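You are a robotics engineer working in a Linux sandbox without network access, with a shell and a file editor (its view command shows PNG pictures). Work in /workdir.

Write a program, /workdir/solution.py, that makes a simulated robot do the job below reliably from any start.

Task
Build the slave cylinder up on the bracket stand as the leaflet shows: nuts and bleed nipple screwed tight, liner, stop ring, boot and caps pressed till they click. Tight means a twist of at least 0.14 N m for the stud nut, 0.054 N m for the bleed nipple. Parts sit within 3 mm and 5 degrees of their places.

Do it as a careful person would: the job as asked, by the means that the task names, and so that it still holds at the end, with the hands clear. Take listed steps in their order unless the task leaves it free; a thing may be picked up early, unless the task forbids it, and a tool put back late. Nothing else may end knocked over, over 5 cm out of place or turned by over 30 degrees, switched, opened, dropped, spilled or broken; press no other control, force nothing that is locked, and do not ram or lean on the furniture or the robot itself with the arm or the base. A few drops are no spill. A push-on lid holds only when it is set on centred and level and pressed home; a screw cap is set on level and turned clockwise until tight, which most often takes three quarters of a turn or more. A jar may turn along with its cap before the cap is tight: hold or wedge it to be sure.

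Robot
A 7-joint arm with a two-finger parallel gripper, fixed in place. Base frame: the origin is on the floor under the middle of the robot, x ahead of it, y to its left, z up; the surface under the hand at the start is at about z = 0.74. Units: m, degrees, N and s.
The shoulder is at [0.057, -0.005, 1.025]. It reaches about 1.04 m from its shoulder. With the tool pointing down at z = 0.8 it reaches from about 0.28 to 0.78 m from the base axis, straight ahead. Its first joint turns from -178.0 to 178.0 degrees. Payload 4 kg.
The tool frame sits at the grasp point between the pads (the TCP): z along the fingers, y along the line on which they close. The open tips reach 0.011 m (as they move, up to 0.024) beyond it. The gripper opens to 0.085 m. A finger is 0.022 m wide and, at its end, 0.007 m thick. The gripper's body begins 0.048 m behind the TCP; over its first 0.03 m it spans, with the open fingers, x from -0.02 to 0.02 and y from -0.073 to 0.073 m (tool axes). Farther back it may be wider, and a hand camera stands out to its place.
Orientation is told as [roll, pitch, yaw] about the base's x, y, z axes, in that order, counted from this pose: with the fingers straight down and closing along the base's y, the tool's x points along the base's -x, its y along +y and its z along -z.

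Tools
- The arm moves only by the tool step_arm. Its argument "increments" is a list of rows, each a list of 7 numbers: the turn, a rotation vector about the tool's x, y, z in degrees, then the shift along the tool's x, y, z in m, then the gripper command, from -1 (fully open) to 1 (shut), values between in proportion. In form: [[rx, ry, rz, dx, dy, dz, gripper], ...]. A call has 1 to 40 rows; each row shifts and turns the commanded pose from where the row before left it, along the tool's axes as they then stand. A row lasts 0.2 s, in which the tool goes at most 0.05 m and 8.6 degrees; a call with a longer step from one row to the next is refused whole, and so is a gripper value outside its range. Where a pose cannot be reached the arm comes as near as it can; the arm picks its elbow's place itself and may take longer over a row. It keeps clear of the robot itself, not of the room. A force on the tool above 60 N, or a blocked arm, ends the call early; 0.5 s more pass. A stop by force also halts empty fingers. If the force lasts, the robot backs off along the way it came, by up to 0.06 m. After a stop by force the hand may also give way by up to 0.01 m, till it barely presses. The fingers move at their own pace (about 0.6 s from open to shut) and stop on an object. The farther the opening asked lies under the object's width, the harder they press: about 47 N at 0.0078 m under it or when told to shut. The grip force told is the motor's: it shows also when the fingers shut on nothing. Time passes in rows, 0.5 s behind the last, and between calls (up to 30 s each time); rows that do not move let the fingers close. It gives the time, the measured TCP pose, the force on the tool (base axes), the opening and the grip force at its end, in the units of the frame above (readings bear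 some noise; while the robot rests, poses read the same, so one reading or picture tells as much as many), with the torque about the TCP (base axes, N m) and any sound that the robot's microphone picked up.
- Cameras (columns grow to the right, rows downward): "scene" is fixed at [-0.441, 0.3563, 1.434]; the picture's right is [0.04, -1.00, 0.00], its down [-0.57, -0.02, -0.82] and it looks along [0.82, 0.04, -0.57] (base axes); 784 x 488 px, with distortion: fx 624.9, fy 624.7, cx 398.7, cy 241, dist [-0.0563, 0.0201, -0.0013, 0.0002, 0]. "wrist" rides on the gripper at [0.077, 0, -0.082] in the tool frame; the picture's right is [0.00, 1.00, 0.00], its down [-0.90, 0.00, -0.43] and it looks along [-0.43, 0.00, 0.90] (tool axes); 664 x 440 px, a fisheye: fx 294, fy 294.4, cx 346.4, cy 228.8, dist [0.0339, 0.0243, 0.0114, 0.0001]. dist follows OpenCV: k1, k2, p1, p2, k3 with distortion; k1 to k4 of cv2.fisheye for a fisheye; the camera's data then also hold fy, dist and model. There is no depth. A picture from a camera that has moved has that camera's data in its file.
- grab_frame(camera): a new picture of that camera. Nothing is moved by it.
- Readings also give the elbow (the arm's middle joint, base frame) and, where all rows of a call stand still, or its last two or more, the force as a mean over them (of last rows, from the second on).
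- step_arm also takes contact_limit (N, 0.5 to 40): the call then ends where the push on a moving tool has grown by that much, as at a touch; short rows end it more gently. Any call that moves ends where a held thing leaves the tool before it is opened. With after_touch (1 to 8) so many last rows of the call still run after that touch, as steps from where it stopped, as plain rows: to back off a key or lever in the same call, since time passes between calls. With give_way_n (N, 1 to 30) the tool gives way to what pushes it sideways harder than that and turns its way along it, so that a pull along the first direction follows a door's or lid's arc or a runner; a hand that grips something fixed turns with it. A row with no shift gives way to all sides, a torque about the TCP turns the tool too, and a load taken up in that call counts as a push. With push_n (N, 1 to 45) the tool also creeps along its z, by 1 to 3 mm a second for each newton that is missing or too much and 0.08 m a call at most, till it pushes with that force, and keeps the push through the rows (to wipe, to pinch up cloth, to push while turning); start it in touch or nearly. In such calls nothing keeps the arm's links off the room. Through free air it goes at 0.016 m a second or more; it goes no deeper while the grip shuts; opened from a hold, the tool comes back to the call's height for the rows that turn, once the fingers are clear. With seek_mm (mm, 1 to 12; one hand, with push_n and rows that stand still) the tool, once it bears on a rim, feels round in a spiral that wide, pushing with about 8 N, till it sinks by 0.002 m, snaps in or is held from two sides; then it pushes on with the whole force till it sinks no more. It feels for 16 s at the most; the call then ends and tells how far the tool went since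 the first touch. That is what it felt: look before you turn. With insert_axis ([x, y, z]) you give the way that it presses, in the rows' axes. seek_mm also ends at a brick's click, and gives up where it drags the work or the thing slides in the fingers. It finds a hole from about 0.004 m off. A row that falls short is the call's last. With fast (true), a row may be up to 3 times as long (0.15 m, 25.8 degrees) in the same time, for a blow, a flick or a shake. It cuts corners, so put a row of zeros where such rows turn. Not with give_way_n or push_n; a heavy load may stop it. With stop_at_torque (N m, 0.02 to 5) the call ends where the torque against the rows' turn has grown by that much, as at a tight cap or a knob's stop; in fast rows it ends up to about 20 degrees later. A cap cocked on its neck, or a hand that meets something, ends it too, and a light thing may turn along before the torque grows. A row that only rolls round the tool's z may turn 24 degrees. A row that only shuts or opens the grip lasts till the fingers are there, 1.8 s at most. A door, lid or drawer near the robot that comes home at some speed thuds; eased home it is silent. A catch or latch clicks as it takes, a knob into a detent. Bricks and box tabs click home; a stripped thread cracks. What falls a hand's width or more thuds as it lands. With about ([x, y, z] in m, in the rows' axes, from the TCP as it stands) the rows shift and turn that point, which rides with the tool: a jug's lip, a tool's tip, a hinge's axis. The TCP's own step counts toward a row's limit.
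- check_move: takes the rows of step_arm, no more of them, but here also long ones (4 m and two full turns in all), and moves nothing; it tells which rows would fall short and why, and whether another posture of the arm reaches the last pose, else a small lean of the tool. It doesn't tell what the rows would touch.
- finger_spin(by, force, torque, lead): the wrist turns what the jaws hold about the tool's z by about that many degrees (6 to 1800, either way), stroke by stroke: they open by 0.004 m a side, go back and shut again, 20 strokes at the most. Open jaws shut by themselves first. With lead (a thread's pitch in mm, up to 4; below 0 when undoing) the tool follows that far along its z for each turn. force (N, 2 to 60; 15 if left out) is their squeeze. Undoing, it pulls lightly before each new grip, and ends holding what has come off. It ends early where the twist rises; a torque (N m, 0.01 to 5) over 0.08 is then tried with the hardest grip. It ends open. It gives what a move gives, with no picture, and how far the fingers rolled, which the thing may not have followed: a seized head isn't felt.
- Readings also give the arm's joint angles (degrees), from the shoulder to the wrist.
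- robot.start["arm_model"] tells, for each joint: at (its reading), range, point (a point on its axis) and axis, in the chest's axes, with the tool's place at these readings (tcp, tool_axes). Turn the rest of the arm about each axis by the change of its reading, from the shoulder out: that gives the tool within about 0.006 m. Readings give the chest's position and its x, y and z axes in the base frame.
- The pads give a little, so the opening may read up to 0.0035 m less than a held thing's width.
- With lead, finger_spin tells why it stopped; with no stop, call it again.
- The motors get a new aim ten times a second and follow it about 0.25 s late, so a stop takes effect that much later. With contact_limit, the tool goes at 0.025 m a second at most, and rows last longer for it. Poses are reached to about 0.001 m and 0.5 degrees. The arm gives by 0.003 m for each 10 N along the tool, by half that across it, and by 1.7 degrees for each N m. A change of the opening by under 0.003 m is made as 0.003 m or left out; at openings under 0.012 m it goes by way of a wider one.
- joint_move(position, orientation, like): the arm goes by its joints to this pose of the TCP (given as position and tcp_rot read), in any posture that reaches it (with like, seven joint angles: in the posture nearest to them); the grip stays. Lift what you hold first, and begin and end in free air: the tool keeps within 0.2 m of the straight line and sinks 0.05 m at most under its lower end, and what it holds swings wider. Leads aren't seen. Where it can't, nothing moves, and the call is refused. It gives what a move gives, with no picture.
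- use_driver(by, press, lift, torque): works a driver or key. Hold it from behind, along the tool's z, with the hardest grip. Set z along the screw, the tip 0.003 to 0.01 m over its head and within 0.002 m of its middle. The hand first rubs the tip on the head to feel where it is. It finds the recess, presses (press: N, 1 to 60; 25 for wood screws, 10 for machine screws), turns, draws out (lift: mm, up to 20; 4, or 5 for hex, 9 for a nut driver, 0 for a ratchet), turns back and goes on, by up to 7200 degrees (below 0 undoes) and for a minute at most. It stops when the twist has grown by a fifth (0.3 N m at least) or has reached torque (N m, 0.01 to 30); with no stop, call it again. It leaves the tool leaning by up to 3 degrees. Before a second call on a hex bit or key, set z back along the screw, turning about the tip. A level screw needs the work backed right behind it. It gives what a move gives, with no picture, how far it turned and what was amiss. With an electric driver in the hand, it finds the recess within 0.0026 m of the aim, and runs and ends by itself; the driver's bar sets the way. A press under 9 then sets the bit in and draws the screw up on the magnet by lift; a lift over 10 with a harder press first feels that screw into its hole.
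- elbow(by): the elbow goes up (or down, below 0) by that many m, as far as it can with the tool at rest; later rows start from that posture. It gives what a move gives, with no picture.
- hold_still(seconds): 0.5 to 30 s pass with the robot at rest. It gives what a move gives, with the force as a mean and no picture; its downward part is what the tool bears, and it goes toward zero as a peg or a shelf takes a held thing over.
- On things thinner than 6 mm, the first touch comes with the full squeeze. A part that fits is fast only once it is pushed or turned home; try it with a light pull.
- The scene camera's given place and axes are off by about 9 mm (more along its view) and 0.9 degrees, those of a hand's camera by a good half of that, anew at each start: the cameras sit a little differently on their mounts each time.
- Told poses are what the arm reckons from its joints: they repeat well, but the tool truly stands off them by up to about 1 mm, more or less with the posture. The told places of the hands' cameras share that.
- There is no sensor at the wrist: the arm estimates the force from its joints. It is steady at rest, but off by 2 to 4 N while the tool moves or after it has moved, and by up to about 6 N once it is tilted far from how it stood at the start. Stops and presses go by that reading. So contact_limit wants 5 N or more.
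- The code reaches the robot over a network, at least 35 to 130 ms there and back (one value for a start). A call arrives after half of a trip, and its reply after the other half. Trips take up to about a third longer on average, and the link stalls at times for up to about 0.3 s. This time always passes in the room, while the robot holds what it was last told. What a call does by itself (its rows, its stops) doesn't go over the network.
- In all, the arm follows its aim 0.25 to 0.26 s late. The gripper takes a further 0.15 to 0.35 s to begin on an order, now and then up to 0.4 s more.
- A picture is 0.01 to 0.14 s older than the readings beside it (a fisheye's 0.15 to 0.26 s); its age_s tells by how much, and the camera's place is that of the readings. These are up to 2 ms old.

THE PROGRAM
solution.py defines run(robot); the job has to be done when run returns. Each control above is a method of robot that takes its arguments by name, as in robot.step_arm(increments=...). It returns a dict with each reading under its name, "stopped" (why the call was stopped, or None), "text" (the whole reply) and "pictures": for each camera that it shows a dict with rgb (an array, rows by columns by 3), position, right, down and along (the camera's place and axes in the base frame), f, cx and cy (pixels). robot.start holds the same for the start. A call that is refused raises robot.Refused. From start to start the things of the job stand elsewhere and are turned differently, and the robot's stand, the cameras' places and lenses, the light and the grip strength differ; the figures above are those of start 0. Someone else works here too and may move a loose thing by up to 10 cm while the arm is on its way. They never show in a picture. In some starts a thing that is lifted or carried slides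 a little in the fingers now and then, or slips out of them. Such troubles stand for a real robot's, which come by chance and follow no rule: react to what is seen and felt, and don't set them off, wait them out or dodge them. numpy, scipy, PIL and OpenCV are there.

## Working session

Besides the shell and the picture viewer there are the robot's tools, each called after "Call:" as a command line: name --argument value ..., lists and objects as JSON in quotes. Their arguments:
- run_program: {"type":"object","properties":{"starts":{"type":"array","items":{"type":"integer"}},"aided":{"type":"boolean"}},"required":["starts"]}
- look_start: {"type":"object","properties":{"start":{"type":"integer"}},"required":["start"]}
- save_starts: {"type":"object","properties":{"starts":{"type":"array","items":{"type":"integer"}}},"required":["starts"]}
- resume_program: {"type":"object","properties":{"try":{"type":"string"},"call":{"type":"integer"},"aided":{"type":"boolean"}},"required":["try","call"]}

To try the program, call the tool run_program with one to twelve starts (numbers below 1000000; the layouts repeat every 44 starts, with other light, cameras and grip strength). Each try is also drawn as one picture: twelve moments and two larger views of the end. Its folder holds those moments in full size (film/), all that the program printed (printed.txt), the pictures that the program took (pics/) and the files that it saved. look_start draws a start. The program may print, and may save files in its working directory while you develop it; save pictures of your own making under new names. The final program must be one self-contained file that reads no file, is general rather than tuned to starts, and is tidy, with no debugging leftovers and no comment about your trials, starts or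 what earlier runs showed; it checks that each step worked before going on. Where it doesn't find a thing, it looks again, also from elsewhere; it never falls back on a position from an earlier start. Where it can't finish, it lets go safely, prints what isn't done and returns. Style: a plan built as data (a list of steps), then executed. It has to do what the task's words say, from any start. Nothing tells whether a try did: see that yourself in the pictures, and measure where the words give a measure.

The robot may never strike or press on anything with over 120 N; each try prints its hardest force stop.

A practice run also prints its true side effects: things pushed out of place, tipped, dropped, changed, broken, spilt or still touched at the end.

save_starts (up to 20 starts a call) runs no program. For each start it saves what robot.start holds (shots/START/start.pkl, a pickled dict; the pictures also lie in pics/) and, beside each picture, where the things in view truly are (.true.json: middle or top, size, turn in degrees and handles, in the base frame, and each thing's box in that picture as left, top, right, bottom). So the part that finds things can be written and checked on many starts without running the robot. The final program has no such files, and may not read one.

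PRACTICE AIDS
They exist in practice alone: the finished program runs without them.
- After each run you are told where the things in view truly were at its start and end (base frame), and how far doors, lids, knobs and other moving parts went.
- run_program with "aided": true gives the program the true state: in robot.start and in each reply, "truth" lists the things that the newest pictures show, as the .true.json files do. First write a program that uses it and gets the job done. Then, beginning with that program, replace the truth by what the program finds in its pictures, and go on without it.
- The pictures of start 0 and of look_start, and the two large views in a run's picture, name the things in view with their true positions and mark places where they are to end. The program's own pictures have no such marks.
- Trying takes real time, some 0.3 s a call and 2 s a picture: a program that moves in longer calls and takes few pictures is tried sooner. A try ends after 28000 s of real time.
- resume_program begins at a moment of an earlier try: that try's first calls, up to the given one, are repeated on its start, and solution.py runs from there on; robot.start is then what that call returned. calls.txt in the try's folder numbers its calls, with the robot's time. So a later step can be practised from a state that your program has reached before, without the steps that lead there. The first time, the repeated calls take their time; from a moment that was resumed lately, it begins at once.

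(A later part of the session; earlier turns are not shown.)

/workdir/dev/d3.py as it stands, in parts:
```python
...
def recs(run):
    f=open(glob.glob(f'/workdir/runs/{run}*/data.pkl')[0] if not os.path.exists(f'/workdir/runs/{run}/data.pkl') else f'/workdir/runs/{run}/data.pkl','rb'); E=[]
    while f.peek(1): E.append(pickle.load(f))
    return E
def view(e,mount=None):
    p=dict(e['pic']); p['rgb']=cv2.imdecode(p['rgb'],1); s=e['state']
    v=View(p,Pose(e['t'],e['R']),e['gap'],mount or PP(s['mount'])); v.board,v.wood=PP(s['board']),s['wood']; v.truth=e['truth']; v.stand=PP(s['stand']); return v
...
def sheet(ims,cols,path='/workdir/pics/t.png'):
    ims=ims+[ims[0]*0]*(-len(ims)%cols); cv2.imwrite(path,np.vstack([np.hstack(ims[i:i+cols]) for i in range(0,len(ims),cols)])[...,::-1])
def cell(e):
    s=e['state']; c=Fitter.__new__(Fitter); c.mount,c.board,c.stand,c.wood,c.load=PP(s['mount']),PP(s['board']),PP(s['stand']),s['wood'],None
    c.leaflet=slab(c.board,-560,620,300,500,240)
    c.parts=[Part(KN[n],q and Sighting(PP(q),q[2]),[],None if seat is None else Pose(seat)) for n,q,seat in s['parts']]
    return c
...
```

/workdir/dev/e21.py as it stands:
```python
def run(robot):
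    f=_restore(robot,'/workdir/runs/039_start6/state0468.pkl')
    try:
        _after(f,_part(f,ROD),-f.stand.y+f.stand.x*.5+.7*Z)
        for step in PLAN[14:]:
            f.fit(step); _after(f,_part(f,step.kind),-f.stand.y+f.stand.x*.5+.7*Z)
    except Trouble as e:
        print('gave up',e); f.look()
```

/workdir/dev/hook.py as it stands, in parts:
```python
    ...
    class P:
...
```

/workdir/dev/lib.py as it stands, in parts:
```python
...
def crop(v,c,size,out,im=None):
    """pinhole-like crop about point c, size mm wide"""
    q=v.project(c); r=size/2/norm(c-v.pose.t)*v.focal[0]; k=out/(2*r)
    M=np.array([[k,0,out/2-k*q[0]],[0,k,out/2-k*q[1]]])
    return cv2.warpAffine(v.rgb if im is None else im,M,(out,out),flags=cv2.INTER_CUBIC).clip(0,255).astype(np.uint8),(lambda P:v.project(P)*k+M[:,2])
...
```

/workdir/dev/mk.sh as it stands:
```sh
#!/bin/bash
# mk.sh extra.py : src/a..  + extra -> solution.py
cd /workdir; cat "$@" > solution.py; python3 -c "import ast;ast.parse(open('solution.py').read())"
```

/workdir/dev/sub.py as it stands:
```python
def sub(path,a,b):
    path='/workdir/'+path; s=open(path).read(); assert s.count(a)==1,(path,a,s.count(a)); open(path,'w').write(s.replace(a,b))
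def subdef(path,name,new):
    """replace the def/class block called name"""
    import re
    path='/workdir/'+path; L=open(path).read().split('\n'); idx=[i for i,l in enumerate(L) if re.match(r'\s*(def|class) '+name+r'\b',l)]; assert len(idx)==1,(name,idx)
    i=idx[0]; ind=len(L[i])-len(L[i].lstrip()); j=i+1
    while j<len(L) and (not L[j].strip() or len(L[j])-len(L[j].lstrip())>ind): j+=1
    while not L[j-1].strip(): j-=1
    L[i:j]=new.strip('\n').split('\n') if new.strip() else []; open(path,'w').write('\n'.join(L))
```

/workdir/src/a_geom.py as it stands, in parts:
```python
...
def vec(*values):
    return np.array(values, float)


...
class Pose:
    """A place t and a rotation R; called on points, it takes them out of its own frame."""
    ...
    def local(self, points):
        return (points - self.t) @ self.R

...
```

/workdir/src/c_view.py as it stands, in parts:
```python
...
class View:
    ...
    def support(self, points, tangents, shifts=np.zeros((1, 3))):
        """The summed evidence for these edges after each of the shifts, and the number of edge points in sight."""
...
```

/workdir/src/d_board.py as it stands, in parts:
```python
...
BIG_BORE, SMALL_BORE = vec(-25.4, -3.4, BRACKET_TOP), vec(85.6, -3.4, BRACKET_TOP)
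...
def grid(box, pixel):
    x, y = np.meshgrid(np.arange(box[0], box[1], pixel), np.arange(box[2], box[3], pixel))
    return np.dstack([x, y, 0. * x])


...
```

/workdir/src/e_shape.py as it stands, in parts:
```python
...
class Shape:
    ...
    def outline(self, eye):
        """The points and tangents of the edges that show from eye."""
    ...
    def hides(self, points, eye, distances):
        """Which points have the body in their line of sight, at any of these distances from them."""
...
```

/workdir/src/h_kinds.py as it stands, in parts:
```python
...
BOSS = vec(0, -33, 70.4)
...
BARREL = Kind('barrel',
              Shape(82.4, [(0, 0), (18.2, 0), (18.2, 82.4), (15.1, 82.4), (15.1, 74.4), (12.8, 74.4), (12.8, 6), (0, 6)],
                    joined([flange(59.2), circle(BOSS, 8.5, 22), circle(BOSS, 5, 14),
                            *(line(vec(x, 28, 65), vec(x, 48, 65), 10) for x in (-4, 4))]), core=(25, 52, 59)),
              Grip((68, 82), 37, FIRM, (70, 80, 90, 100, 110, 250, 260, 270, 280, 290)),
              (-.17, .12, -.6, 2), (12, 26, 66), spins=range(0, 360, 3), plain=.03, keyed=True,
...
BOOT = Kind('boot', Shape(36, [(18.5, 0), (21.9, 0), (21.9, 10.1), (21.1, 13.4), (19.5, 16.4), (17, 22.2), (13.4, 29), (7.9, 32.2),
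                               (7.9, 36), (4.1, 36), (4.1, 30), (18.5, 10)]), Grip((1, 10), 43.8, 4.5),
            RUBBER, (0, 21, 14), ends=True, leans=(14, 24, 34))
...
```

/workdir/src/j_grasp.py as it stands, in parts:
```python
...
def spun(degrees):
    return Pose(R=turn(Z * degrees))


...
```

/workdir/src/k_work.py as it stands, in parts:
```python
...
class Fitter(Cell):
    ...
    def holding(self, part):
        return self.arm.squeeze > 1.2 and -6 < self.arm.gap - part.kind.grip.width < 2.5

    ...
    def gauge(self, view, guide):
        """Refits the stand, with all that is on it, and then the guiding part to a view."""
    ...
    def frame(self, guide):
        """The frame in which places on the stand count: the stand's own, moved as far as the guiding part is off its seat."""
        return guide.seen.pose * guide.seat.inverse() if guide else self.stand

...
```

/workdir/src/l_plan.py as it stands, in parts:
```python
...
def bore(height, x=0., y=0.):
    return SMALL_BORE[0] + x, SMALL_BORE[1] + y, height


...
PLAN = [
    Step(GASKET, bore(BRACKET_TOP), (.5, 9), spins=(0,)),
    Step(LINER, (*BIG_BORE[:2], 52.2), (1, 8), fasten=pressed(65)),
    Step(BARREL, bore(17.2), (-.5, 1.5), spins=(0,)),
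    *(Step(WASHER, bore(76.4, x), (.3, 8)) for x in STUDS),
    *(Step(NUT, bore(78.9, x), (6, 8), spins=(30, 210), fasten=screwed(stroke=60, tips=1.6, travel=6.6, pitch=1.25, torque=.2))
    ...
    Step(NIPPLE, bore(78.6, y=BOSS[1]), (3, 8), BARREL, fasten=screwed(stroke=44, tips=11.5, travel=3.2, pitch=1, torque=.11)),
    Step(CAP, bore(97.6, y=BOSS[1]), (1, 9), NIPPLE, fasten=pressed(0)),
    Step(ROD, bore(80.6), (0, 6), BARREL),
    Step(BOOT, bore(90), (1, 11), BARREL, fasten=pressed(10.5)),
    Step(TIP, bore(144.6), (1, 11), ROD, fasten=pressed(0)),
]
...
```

Call:
resume_program --try "039_start6" --call 468 --aided true

```text
start 6: the program ran to its end; ended at 1266 s after 14 calls; force stops 0; side effects: slave boot is still touched; picture: runs/040_start6/film.png
truly, at the start (base frame, m): flange gasket middle [0.199, 0.628, 0.761], turned -45.0 degrees; cylinder barrel middle [0.205, 0.464, 0.793], turned -45.0 degrees; thick washer middle [0.12, 0.566, 0.761], turned -45.0 degrees; thick washer middle [0.156, 0.53, 0.761], turned -45.0 degrees; return spring middle [0.713, 0.126, 0.769], turned -163.0 degrees; cup seal middle [0.662, 0.096, 0.757], turned -129.0 degrees; cylinder piston middle [0.45, 0.093, 0.765], turned 40.0 degrees; clutch rod middle [0.672, 0.17, 0.789], turned -45.0 degrees; steel liner middle [0.298, 0.559, 0.76], turned 50.0 degrees; stud nut middle [0.081, 0.527, 0.763], turned -45.0 degrees; stud nut middle [0.117, 0.491, 0.763], turned -45.0 degrees; brass stop ring middle [0.651, 0.216, 0.756], turned -11.0 degrees; bleed nipple middle [0.56, 0.112, 0.758], turned -78.0 degrees; red dust cap middle [0.482, 0.225, 0.758], turned -55.0 degrees; rubber boot middle [0.598, 0.177, 0.77], turned -93.0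 degrees; blue rod tip middle [0.637, 0.036, 0.76], turned -72.0 degrees
truly, at the end (base frame, m): flange gasket middle [0.45, 0.324, 0.821], turned -45.0 degrees; cylinder barrel middle [0.452, 0.328, 0.81], turned -45.0 degrees; thick washer middle [0.422, 0.353, 0.83], turned 106.0 degrees; clutch rod middle [0.448, 0.326, 0.868], turned 26.0 degrees; steel liner middle [0.369, 0.405, 0.812], turned -159.0 degrees; stud nut middle [0.478, 0.297, 0.834], turned -122.0 degrees; stud nut middle [0.421, 0.353, 0.834], turned -119.0 degrees; brass stop ring middle [0.448, 0.327, 0.851], turned 31.0 degrees; bleed nipple middle [0.425, 0.303, 0.845], turned -165.0 degrees; red dust cap middle [0.425, 0.303, 0.856], turned 145.0 degrees; rubber boot middle [0.598, 0.177, 0.77], turned -92.0 degrees; blue rod tip middle [0.637, 0.036, 0.76], turned -72.0 degrees; bracket stand middle [0.408, 0.366, 0.797], turned -45.0 degrees; slave cylinder job board middle [0.364, 0.322, 0.758], turned -45.0 degrees; slave cylinder leaflet middle [0.625, 0.495, 0.873], turned -50.0 degrees
gave up the boot is not gripped
```

```bash
cd /workdir; dev/L 040_start6 50 170
```

```text
== 040_start6
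 472 1249 AFTER rod ['[ 86.1 -4.4 115.4] 0 26.0']
 476 1255 inspect boot True standing [296. -4.3 17.9] tilt 0 q 0.84 lead 166 true ['[297.5 -5.2 17.4] 0 -93.0'] pic 1
 476 1255 grasp_for boot cost 0.8 tilt 0->0 open 56 drop 1.0 pic 1
 480 1265 lower short 0.0 tip [296.3 -4. 4.5] tilt 0 gap 56.4 sq 0 F [2.4 0.6 0.5] pic 2
 481 1266 TROUBLE take boot the boot is not gripped | tip [296.3 -4. 1.6] tilt 0 gap 37.5 sq 3 F [2. 0. 0.8] pic 2 ['[297.5 -5.2 17.4] 0 -93.0']
```

```bash
cd /workdir; sed -i 's/-6 < self.arm.gap - part.kind.grip.width < 2.5/-8 < self.arm.gap - part.kind.grip.width < 2.5/' src/k_work.py; sed -i 's/Grip((1, 10), 43.8, 4.5)/Grip((1, 10), 43.8, 4)/' src/h_kinds.py; dev/mk.sh src/*.py dev/hook.py dev/e21.py
```

```text
(no output)
```

Call:
resume_program --try "039_start6" --call 468 --aided true

```text
start 6: the program ran to its end; ended at 1388 s after 77 calls; force stops 0; side effects: none; picture: runs/041_start6/film.png
truly, at the start (base frame, m): flange gasket middle [0.199, 0.628, 0.761], turned -45.0 degrees; cylinder barrel middle [0.205, 0.464, 0.793], turned -45.0 degrees; thick washer middle [0.12, 0.566, 0.761], turned -45.0 degrees; thick washer middle [0.156, 0.53, 0.761], turned -45.0 degrees; return spring middle [0.713, 0.126, 0.769], turned -163.0 degrees; cup seal middle [0.662, 0.096, 0.757], turned -129.0 degrees; cylinder piston middle [0.45, 0.093, 0.765], turned 40.0 degrees; clutch rod middle [0.672, 0.17, 0.789], turned -45.0 degrees; steel liner middle [0.298, 0.559, 0.76], turned 50.0 degrees; stud nut middle [0.081, 0.527, 0.763], turned -45.0 degrees; stud nut middle [0.117, 0.491, 0.763], turned -45.0 degrees; brass stop ring middle [0.651, 0.216, 0.756], turned -11.0 degrees; bleed nipple middle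 [0.56, 0.112, 0.758], turned -78.0 degrees; red dust cap middle [0.482, 0.225, 0.758], turned -55.0 degrees; rubber boot middle [0.598, 0.177, 0.77], turned -93.0 degrees; blue rod tip middle [0.637, 0.036, 0.76], turned -72.0 degrees
truly, at the end (base frame, m): flange gasket middle [0.45, 0.324, 0.821], turned -45.0 degrees; cylinder barrel middle [0.452, 0.328, 0.81], turned -45.0 degrees; thick washer middle [0.478, 0.297, 0.83], turned 121.0 degrees; thick washer middle [0.422, 0.353, 0.83], turned 106.0 degrees; clutch rod middle [0.449, 0.327, 0.868], turned 23.0 degrees; steel liner middle [0.369, 0.405, 0.812], turned -159.0 degrees; stud nut middle [0.478, 0.297, 0.834], turned -122.0 degrees; stud nut middle [0.421, 0.353, 0.834], turned -119.0 degrees; bleed nipple middle [0.425, 0.303, 0.845], turned -165.0 degrees; red dust cap middle [0.425, 0.303, 0.856], turned 145.0 degrees; rubber boot middle [0.448, 0.327, 0.862], turned 13.0 degrees; blue rod tip middle [0.449, 0.327, 0.902], turned -40.0 degrees; bracket stand middle [0.408, 0.366, 0.797], turned -45.0 degrees; slave cylinder job board middle [0.364, 0.322, 0.758], turned -45.0 degrees; slave cylinder leaflet middle [0.625, 0.495, 0.873], turned -50.0 degrees; box spanner middle [0.092, 0.431, 0.812], turned -45.0 degrees
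```

```bash
cd /workdir; dev/L 041_start6 50 170; cd dev; python3 - <<'E'
from d3 import *
E=recs('041_start6'); ims=[]
for e in E[3:]:
    v=view(e)
    if not e['name'].startswith(('insp','take')): ims.append(crop(v,v.stand(SMALL_BORE+vec(0,0,65)),130,450)[0])
sheet(ims,4)
E
```

```text
== 041_start6
 472 1249 AFTER rod ['[ 86.1 -4.4 115.4] 0 26.0']
 476 1255 inspect boot True standing [295.9 -4. 17.9] tilt 0 q 0.80 lead 162 true ['[297.5 -5.2 17.4] 0 -93.0'] pic 1
 476 1255 grasp_for boot cost 0.8 tilt 0->0 open 56 drop 1.0 pic 1
 480 1265 lower short 0.0 tip [296.9 -4. 4.2] tilt 0 gap 56.4 sq 0 F [1.3 1.2 0.5] pic 2
 486 1276 gauge stand [-0.1 0. -0.1] match 0.42 guide [-0.3 -0.5 -0. ] INHAND [1. 0.4 3.5] tilt 2/0 SLID pic 3
 489 1287 lower short 5.8 tip [85.4 -3.4 97.9] tilt 0 gap 43.1 sq 20 F [0.8 0.3 0.5] ow 6: the force on the tool pic 3
 491 1290 set_down boot tip [ 85. -3.4 144.3] tilt 0 gap 49.6 sq 0 F [ 1.5 1.7 -1.2] pic 3
 496 1301 lower short 3.6 tip [ 85.3 -4. 129.6] tilt 0 gap 10.9 sq 0 F [ 1. -1.1 0.9] ow 4: the force on the tool pic 3
 503 1307 ! step_arm None snap
 508 1317 AFTER boot ['[ 85.4 -3.6 109.7] 0 13.0']
 515 1334 inspect blue tip True standing [423.8 -78.3 8.2] tilt 0 q 0.57 lead 32 true ['[424. -79. 7.7] 0 -72.0'] pic 6
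 515 1334 grasp_for blue tip cost 0.6 tilt 0->0 open 28 drop 1.0 pic 6
 520 1352 lower short 0.0 tip [423.4 -77.9 1.4] tilt 0 gap 27.6 sq 0 F [1.2 0.3 0.7] pic 7
 526 1360 gauge stand [0.1 0.8 0.9] match 0.42 guide [-0.6 -0.3 0. ] INHAND [ 1.2 -0.3 -0.8] tilt 0/0 pic 8
 528 1365 lower short 0.0 tip [ 85.1 -3.1 149. ] tilt 0 gap 15.5 sq 21 F [ 1.1 -0.2 3.7] pic 8
 530 1368 set_down blue tip tip [ 85.3 -3.5 171.2] tilt 0 gap 22.0 sq 0 F [ 2. -0.8 -0.9] pic 8
 533 1374 lower short 0.0 tip [ 85.1 -3.3 162.8] tilt 0 gap 0.0 sq 34 F [0.2 0.1 2.5] pic 8
 540 1381 ! step_arm None snap
 545 1388 AFTER blue tip ['[ 85.9 -3. 148.7] 0 -40.0']
```

View /workdir/pics/t.png

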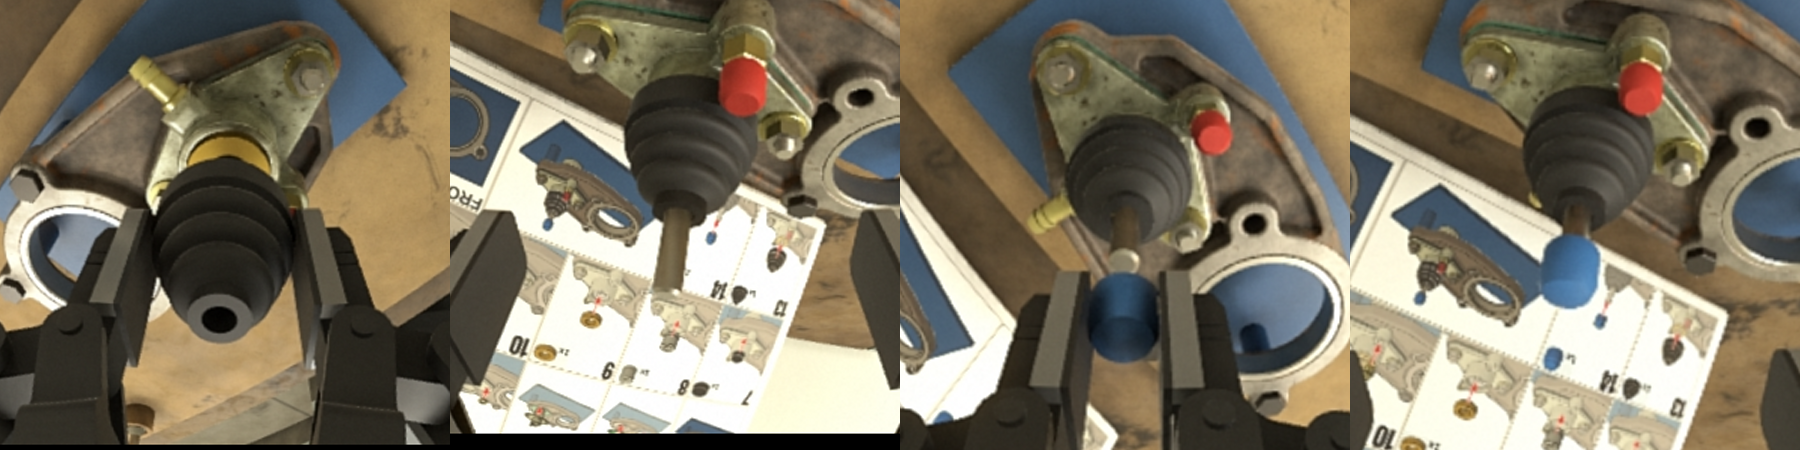

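```bash
cd /workdir; python3 - <<'E'
import sys; sys.path.insert(0,'dev')
from sub import *
sub('src/l_plan.py',"bore(97.6, y=BOSS[1]), (1, 9)","bore(98, y=BOSS[1]), (2, 8)")
sub('src/l_plan.py',"bore(80.6), (0, 6)","bore(79), (1, 8)")
sub('src/l_plan.py',"bore(90), (1, 11)","bore(91.8), (2, 9)")
sub('src/l_plan.py',"bore(144.6), (1, 11)","bore(142.4), (4, 11)")
E
cat > dev/t_v.py <<'E'
from d3 import *
SEATS={}
for s in PLAN: SEATS.setdefault(s.kind.name,[]).append(s)
def scan(c,v,step,floor):
    shape=step.kind.shape; barrel=[p for p in c.parts if p.kind is BARREL][0]
    guide=barrel if step.guide else None
    seat=c.frame(guide)*Pose(vec(*step.place)+Z*shape.height/2); out=[]
    for dz in np.arange(-3,step.drop[1]+2,1.):
        best=(-9,0)
        for spin in (step.kind.spins if not step.kind.keyed else (0,)):
            pose=seat*spun(spin)+Z*dz; P,T=shape.outline(pose.local(v.pose.t)); P,T=pose(P),T@pose.R.T
            ok=c.stand.local(P)[:,2]>floor
            if barrel.seat and step.kind is not BARREL:
                b=barrel.seen.pose; ok&=~BARREL.shape.hides(b.local(P),b.local(v.pose.t),np.arange(1,80,3.))
            if ok.sum()<8: continue
            sc,n=v.support(P[ok],T[ok],grid((-.5,.6,-.5,.6),.5).reshape(-1,3)); best=max(best,(sc.max()/max(n,25),n))
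        out.append((best[0],dz,best[1]))
    return max(out),out[3]
FLOOR={'gasket':0,'liner':67,'barrel':69,'bleed nipple':88,'rod':103}
for r in sys.argv[1:]:
  for k,e in enumerate(recs(r)):
    if not e['name'].startswith(('after','sits')): continue
    c=cell(e); v=view(e); name=e['name'].split(' ',1)[1]; n=sum(1 for p in c.parts if p.seat); 
    try: c.gauge(v,[p for p in c.parts if p.kind is BARREL and p.seat and name!='barrel' or 0][0] if n>3 else None)
    except Trouble as t: print('   ',t)
    i=n-1; b,s=scan(c,v,PLAN[i],FLOOR.get(name,0)); line_='%d %-12s best %.2f dz %.0f n %d | seat %.2f'%(k,name,*b,s[0])
    if i<15: b,s=scan(c,v,PLAN[i+1],FLOOR.get(PLAN[i+1].kind.name,0)); line_+='  || absent %-10s %.2f dz %.0f n %d'%(PLAN[i+1].kind.name,*b)
    print(line_)
E
cd dev; python3 t_v.py 033_start6 041_start6 033_start4
```

```text
10 gasket       best 0.82 dz 0 n 196 | seat 0.82  || absent liner      0.37 dz 0 n 229
14 liner        best 0.94 dz 1 n 229 | seat 0.84  || absent barrel     0.02 dz -3 n 173
18 barrel       best 0.41 dz 0 n 357 | seat 0.41  || absent washer     -0.07 dz -1 n 63
22 washer       best 0.39 dz -1 n 64 | seat 0.33  || absent washer     0.09 dz 1 n 10
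26 washer       best 0.56 dz 1 n 60 | seat 0.50  || absent nut        -0.18 dz 6 n 68
30 nut          best 0.46 dz 2 n 66 | seat 0.44  || absent nut        0.43 dz -3 n 17
34 nut          best 0.26 dz 1 n 66 | seat 0.20  || absent spring     -0.02 dz 19 n 8
43 spring       best 0.16 dz 19 n 11 | seat -9.00  || absent cup seal   0.81 dz 36 n 64
47 cup seal     best 0.83 dz 36 n 64 | seat -9.00  || absent piston     0.54 dz 2 n 99
51 piston       best 0.82 dz -2 n 94 | seat 0.78  || absent stop ring  0.43 dz 2 n 100
55 stop ring    best 0.67 dz 5 n 100 | seat 0.50  || absent bleed nipple -0.14 dz 5 n 90
0 rod          best 0.76 dz -1 n 68 | seat 0.68  || absent boot       -0.35 dz 10 n 143
4 boot         best 0.52 dz 2 n 137 | seat 0.09  || absent blue tip   -0.22 dz 8 n 50
9 blue tip     best 0.62 dz 1 n 50 | seat 0.54
10 gasket       best 0.72 dz -2 n 196 | seat 0.65  || absent liner      0.52 dz 2 n 133
14 liner        best 1.01 dz 1 n 229 | seat 0.99  || absent barrel     -0.26 dz -3 n 201
18 barrel       best 0.49 dz 0 n 360 | seat 0.49  || absent washer     -0.09 dz -3 n 64
22 washer       best 0.42 dz 0 n 65 | seat 0.42  || absent washer     0.22 dz -1 n 18
```

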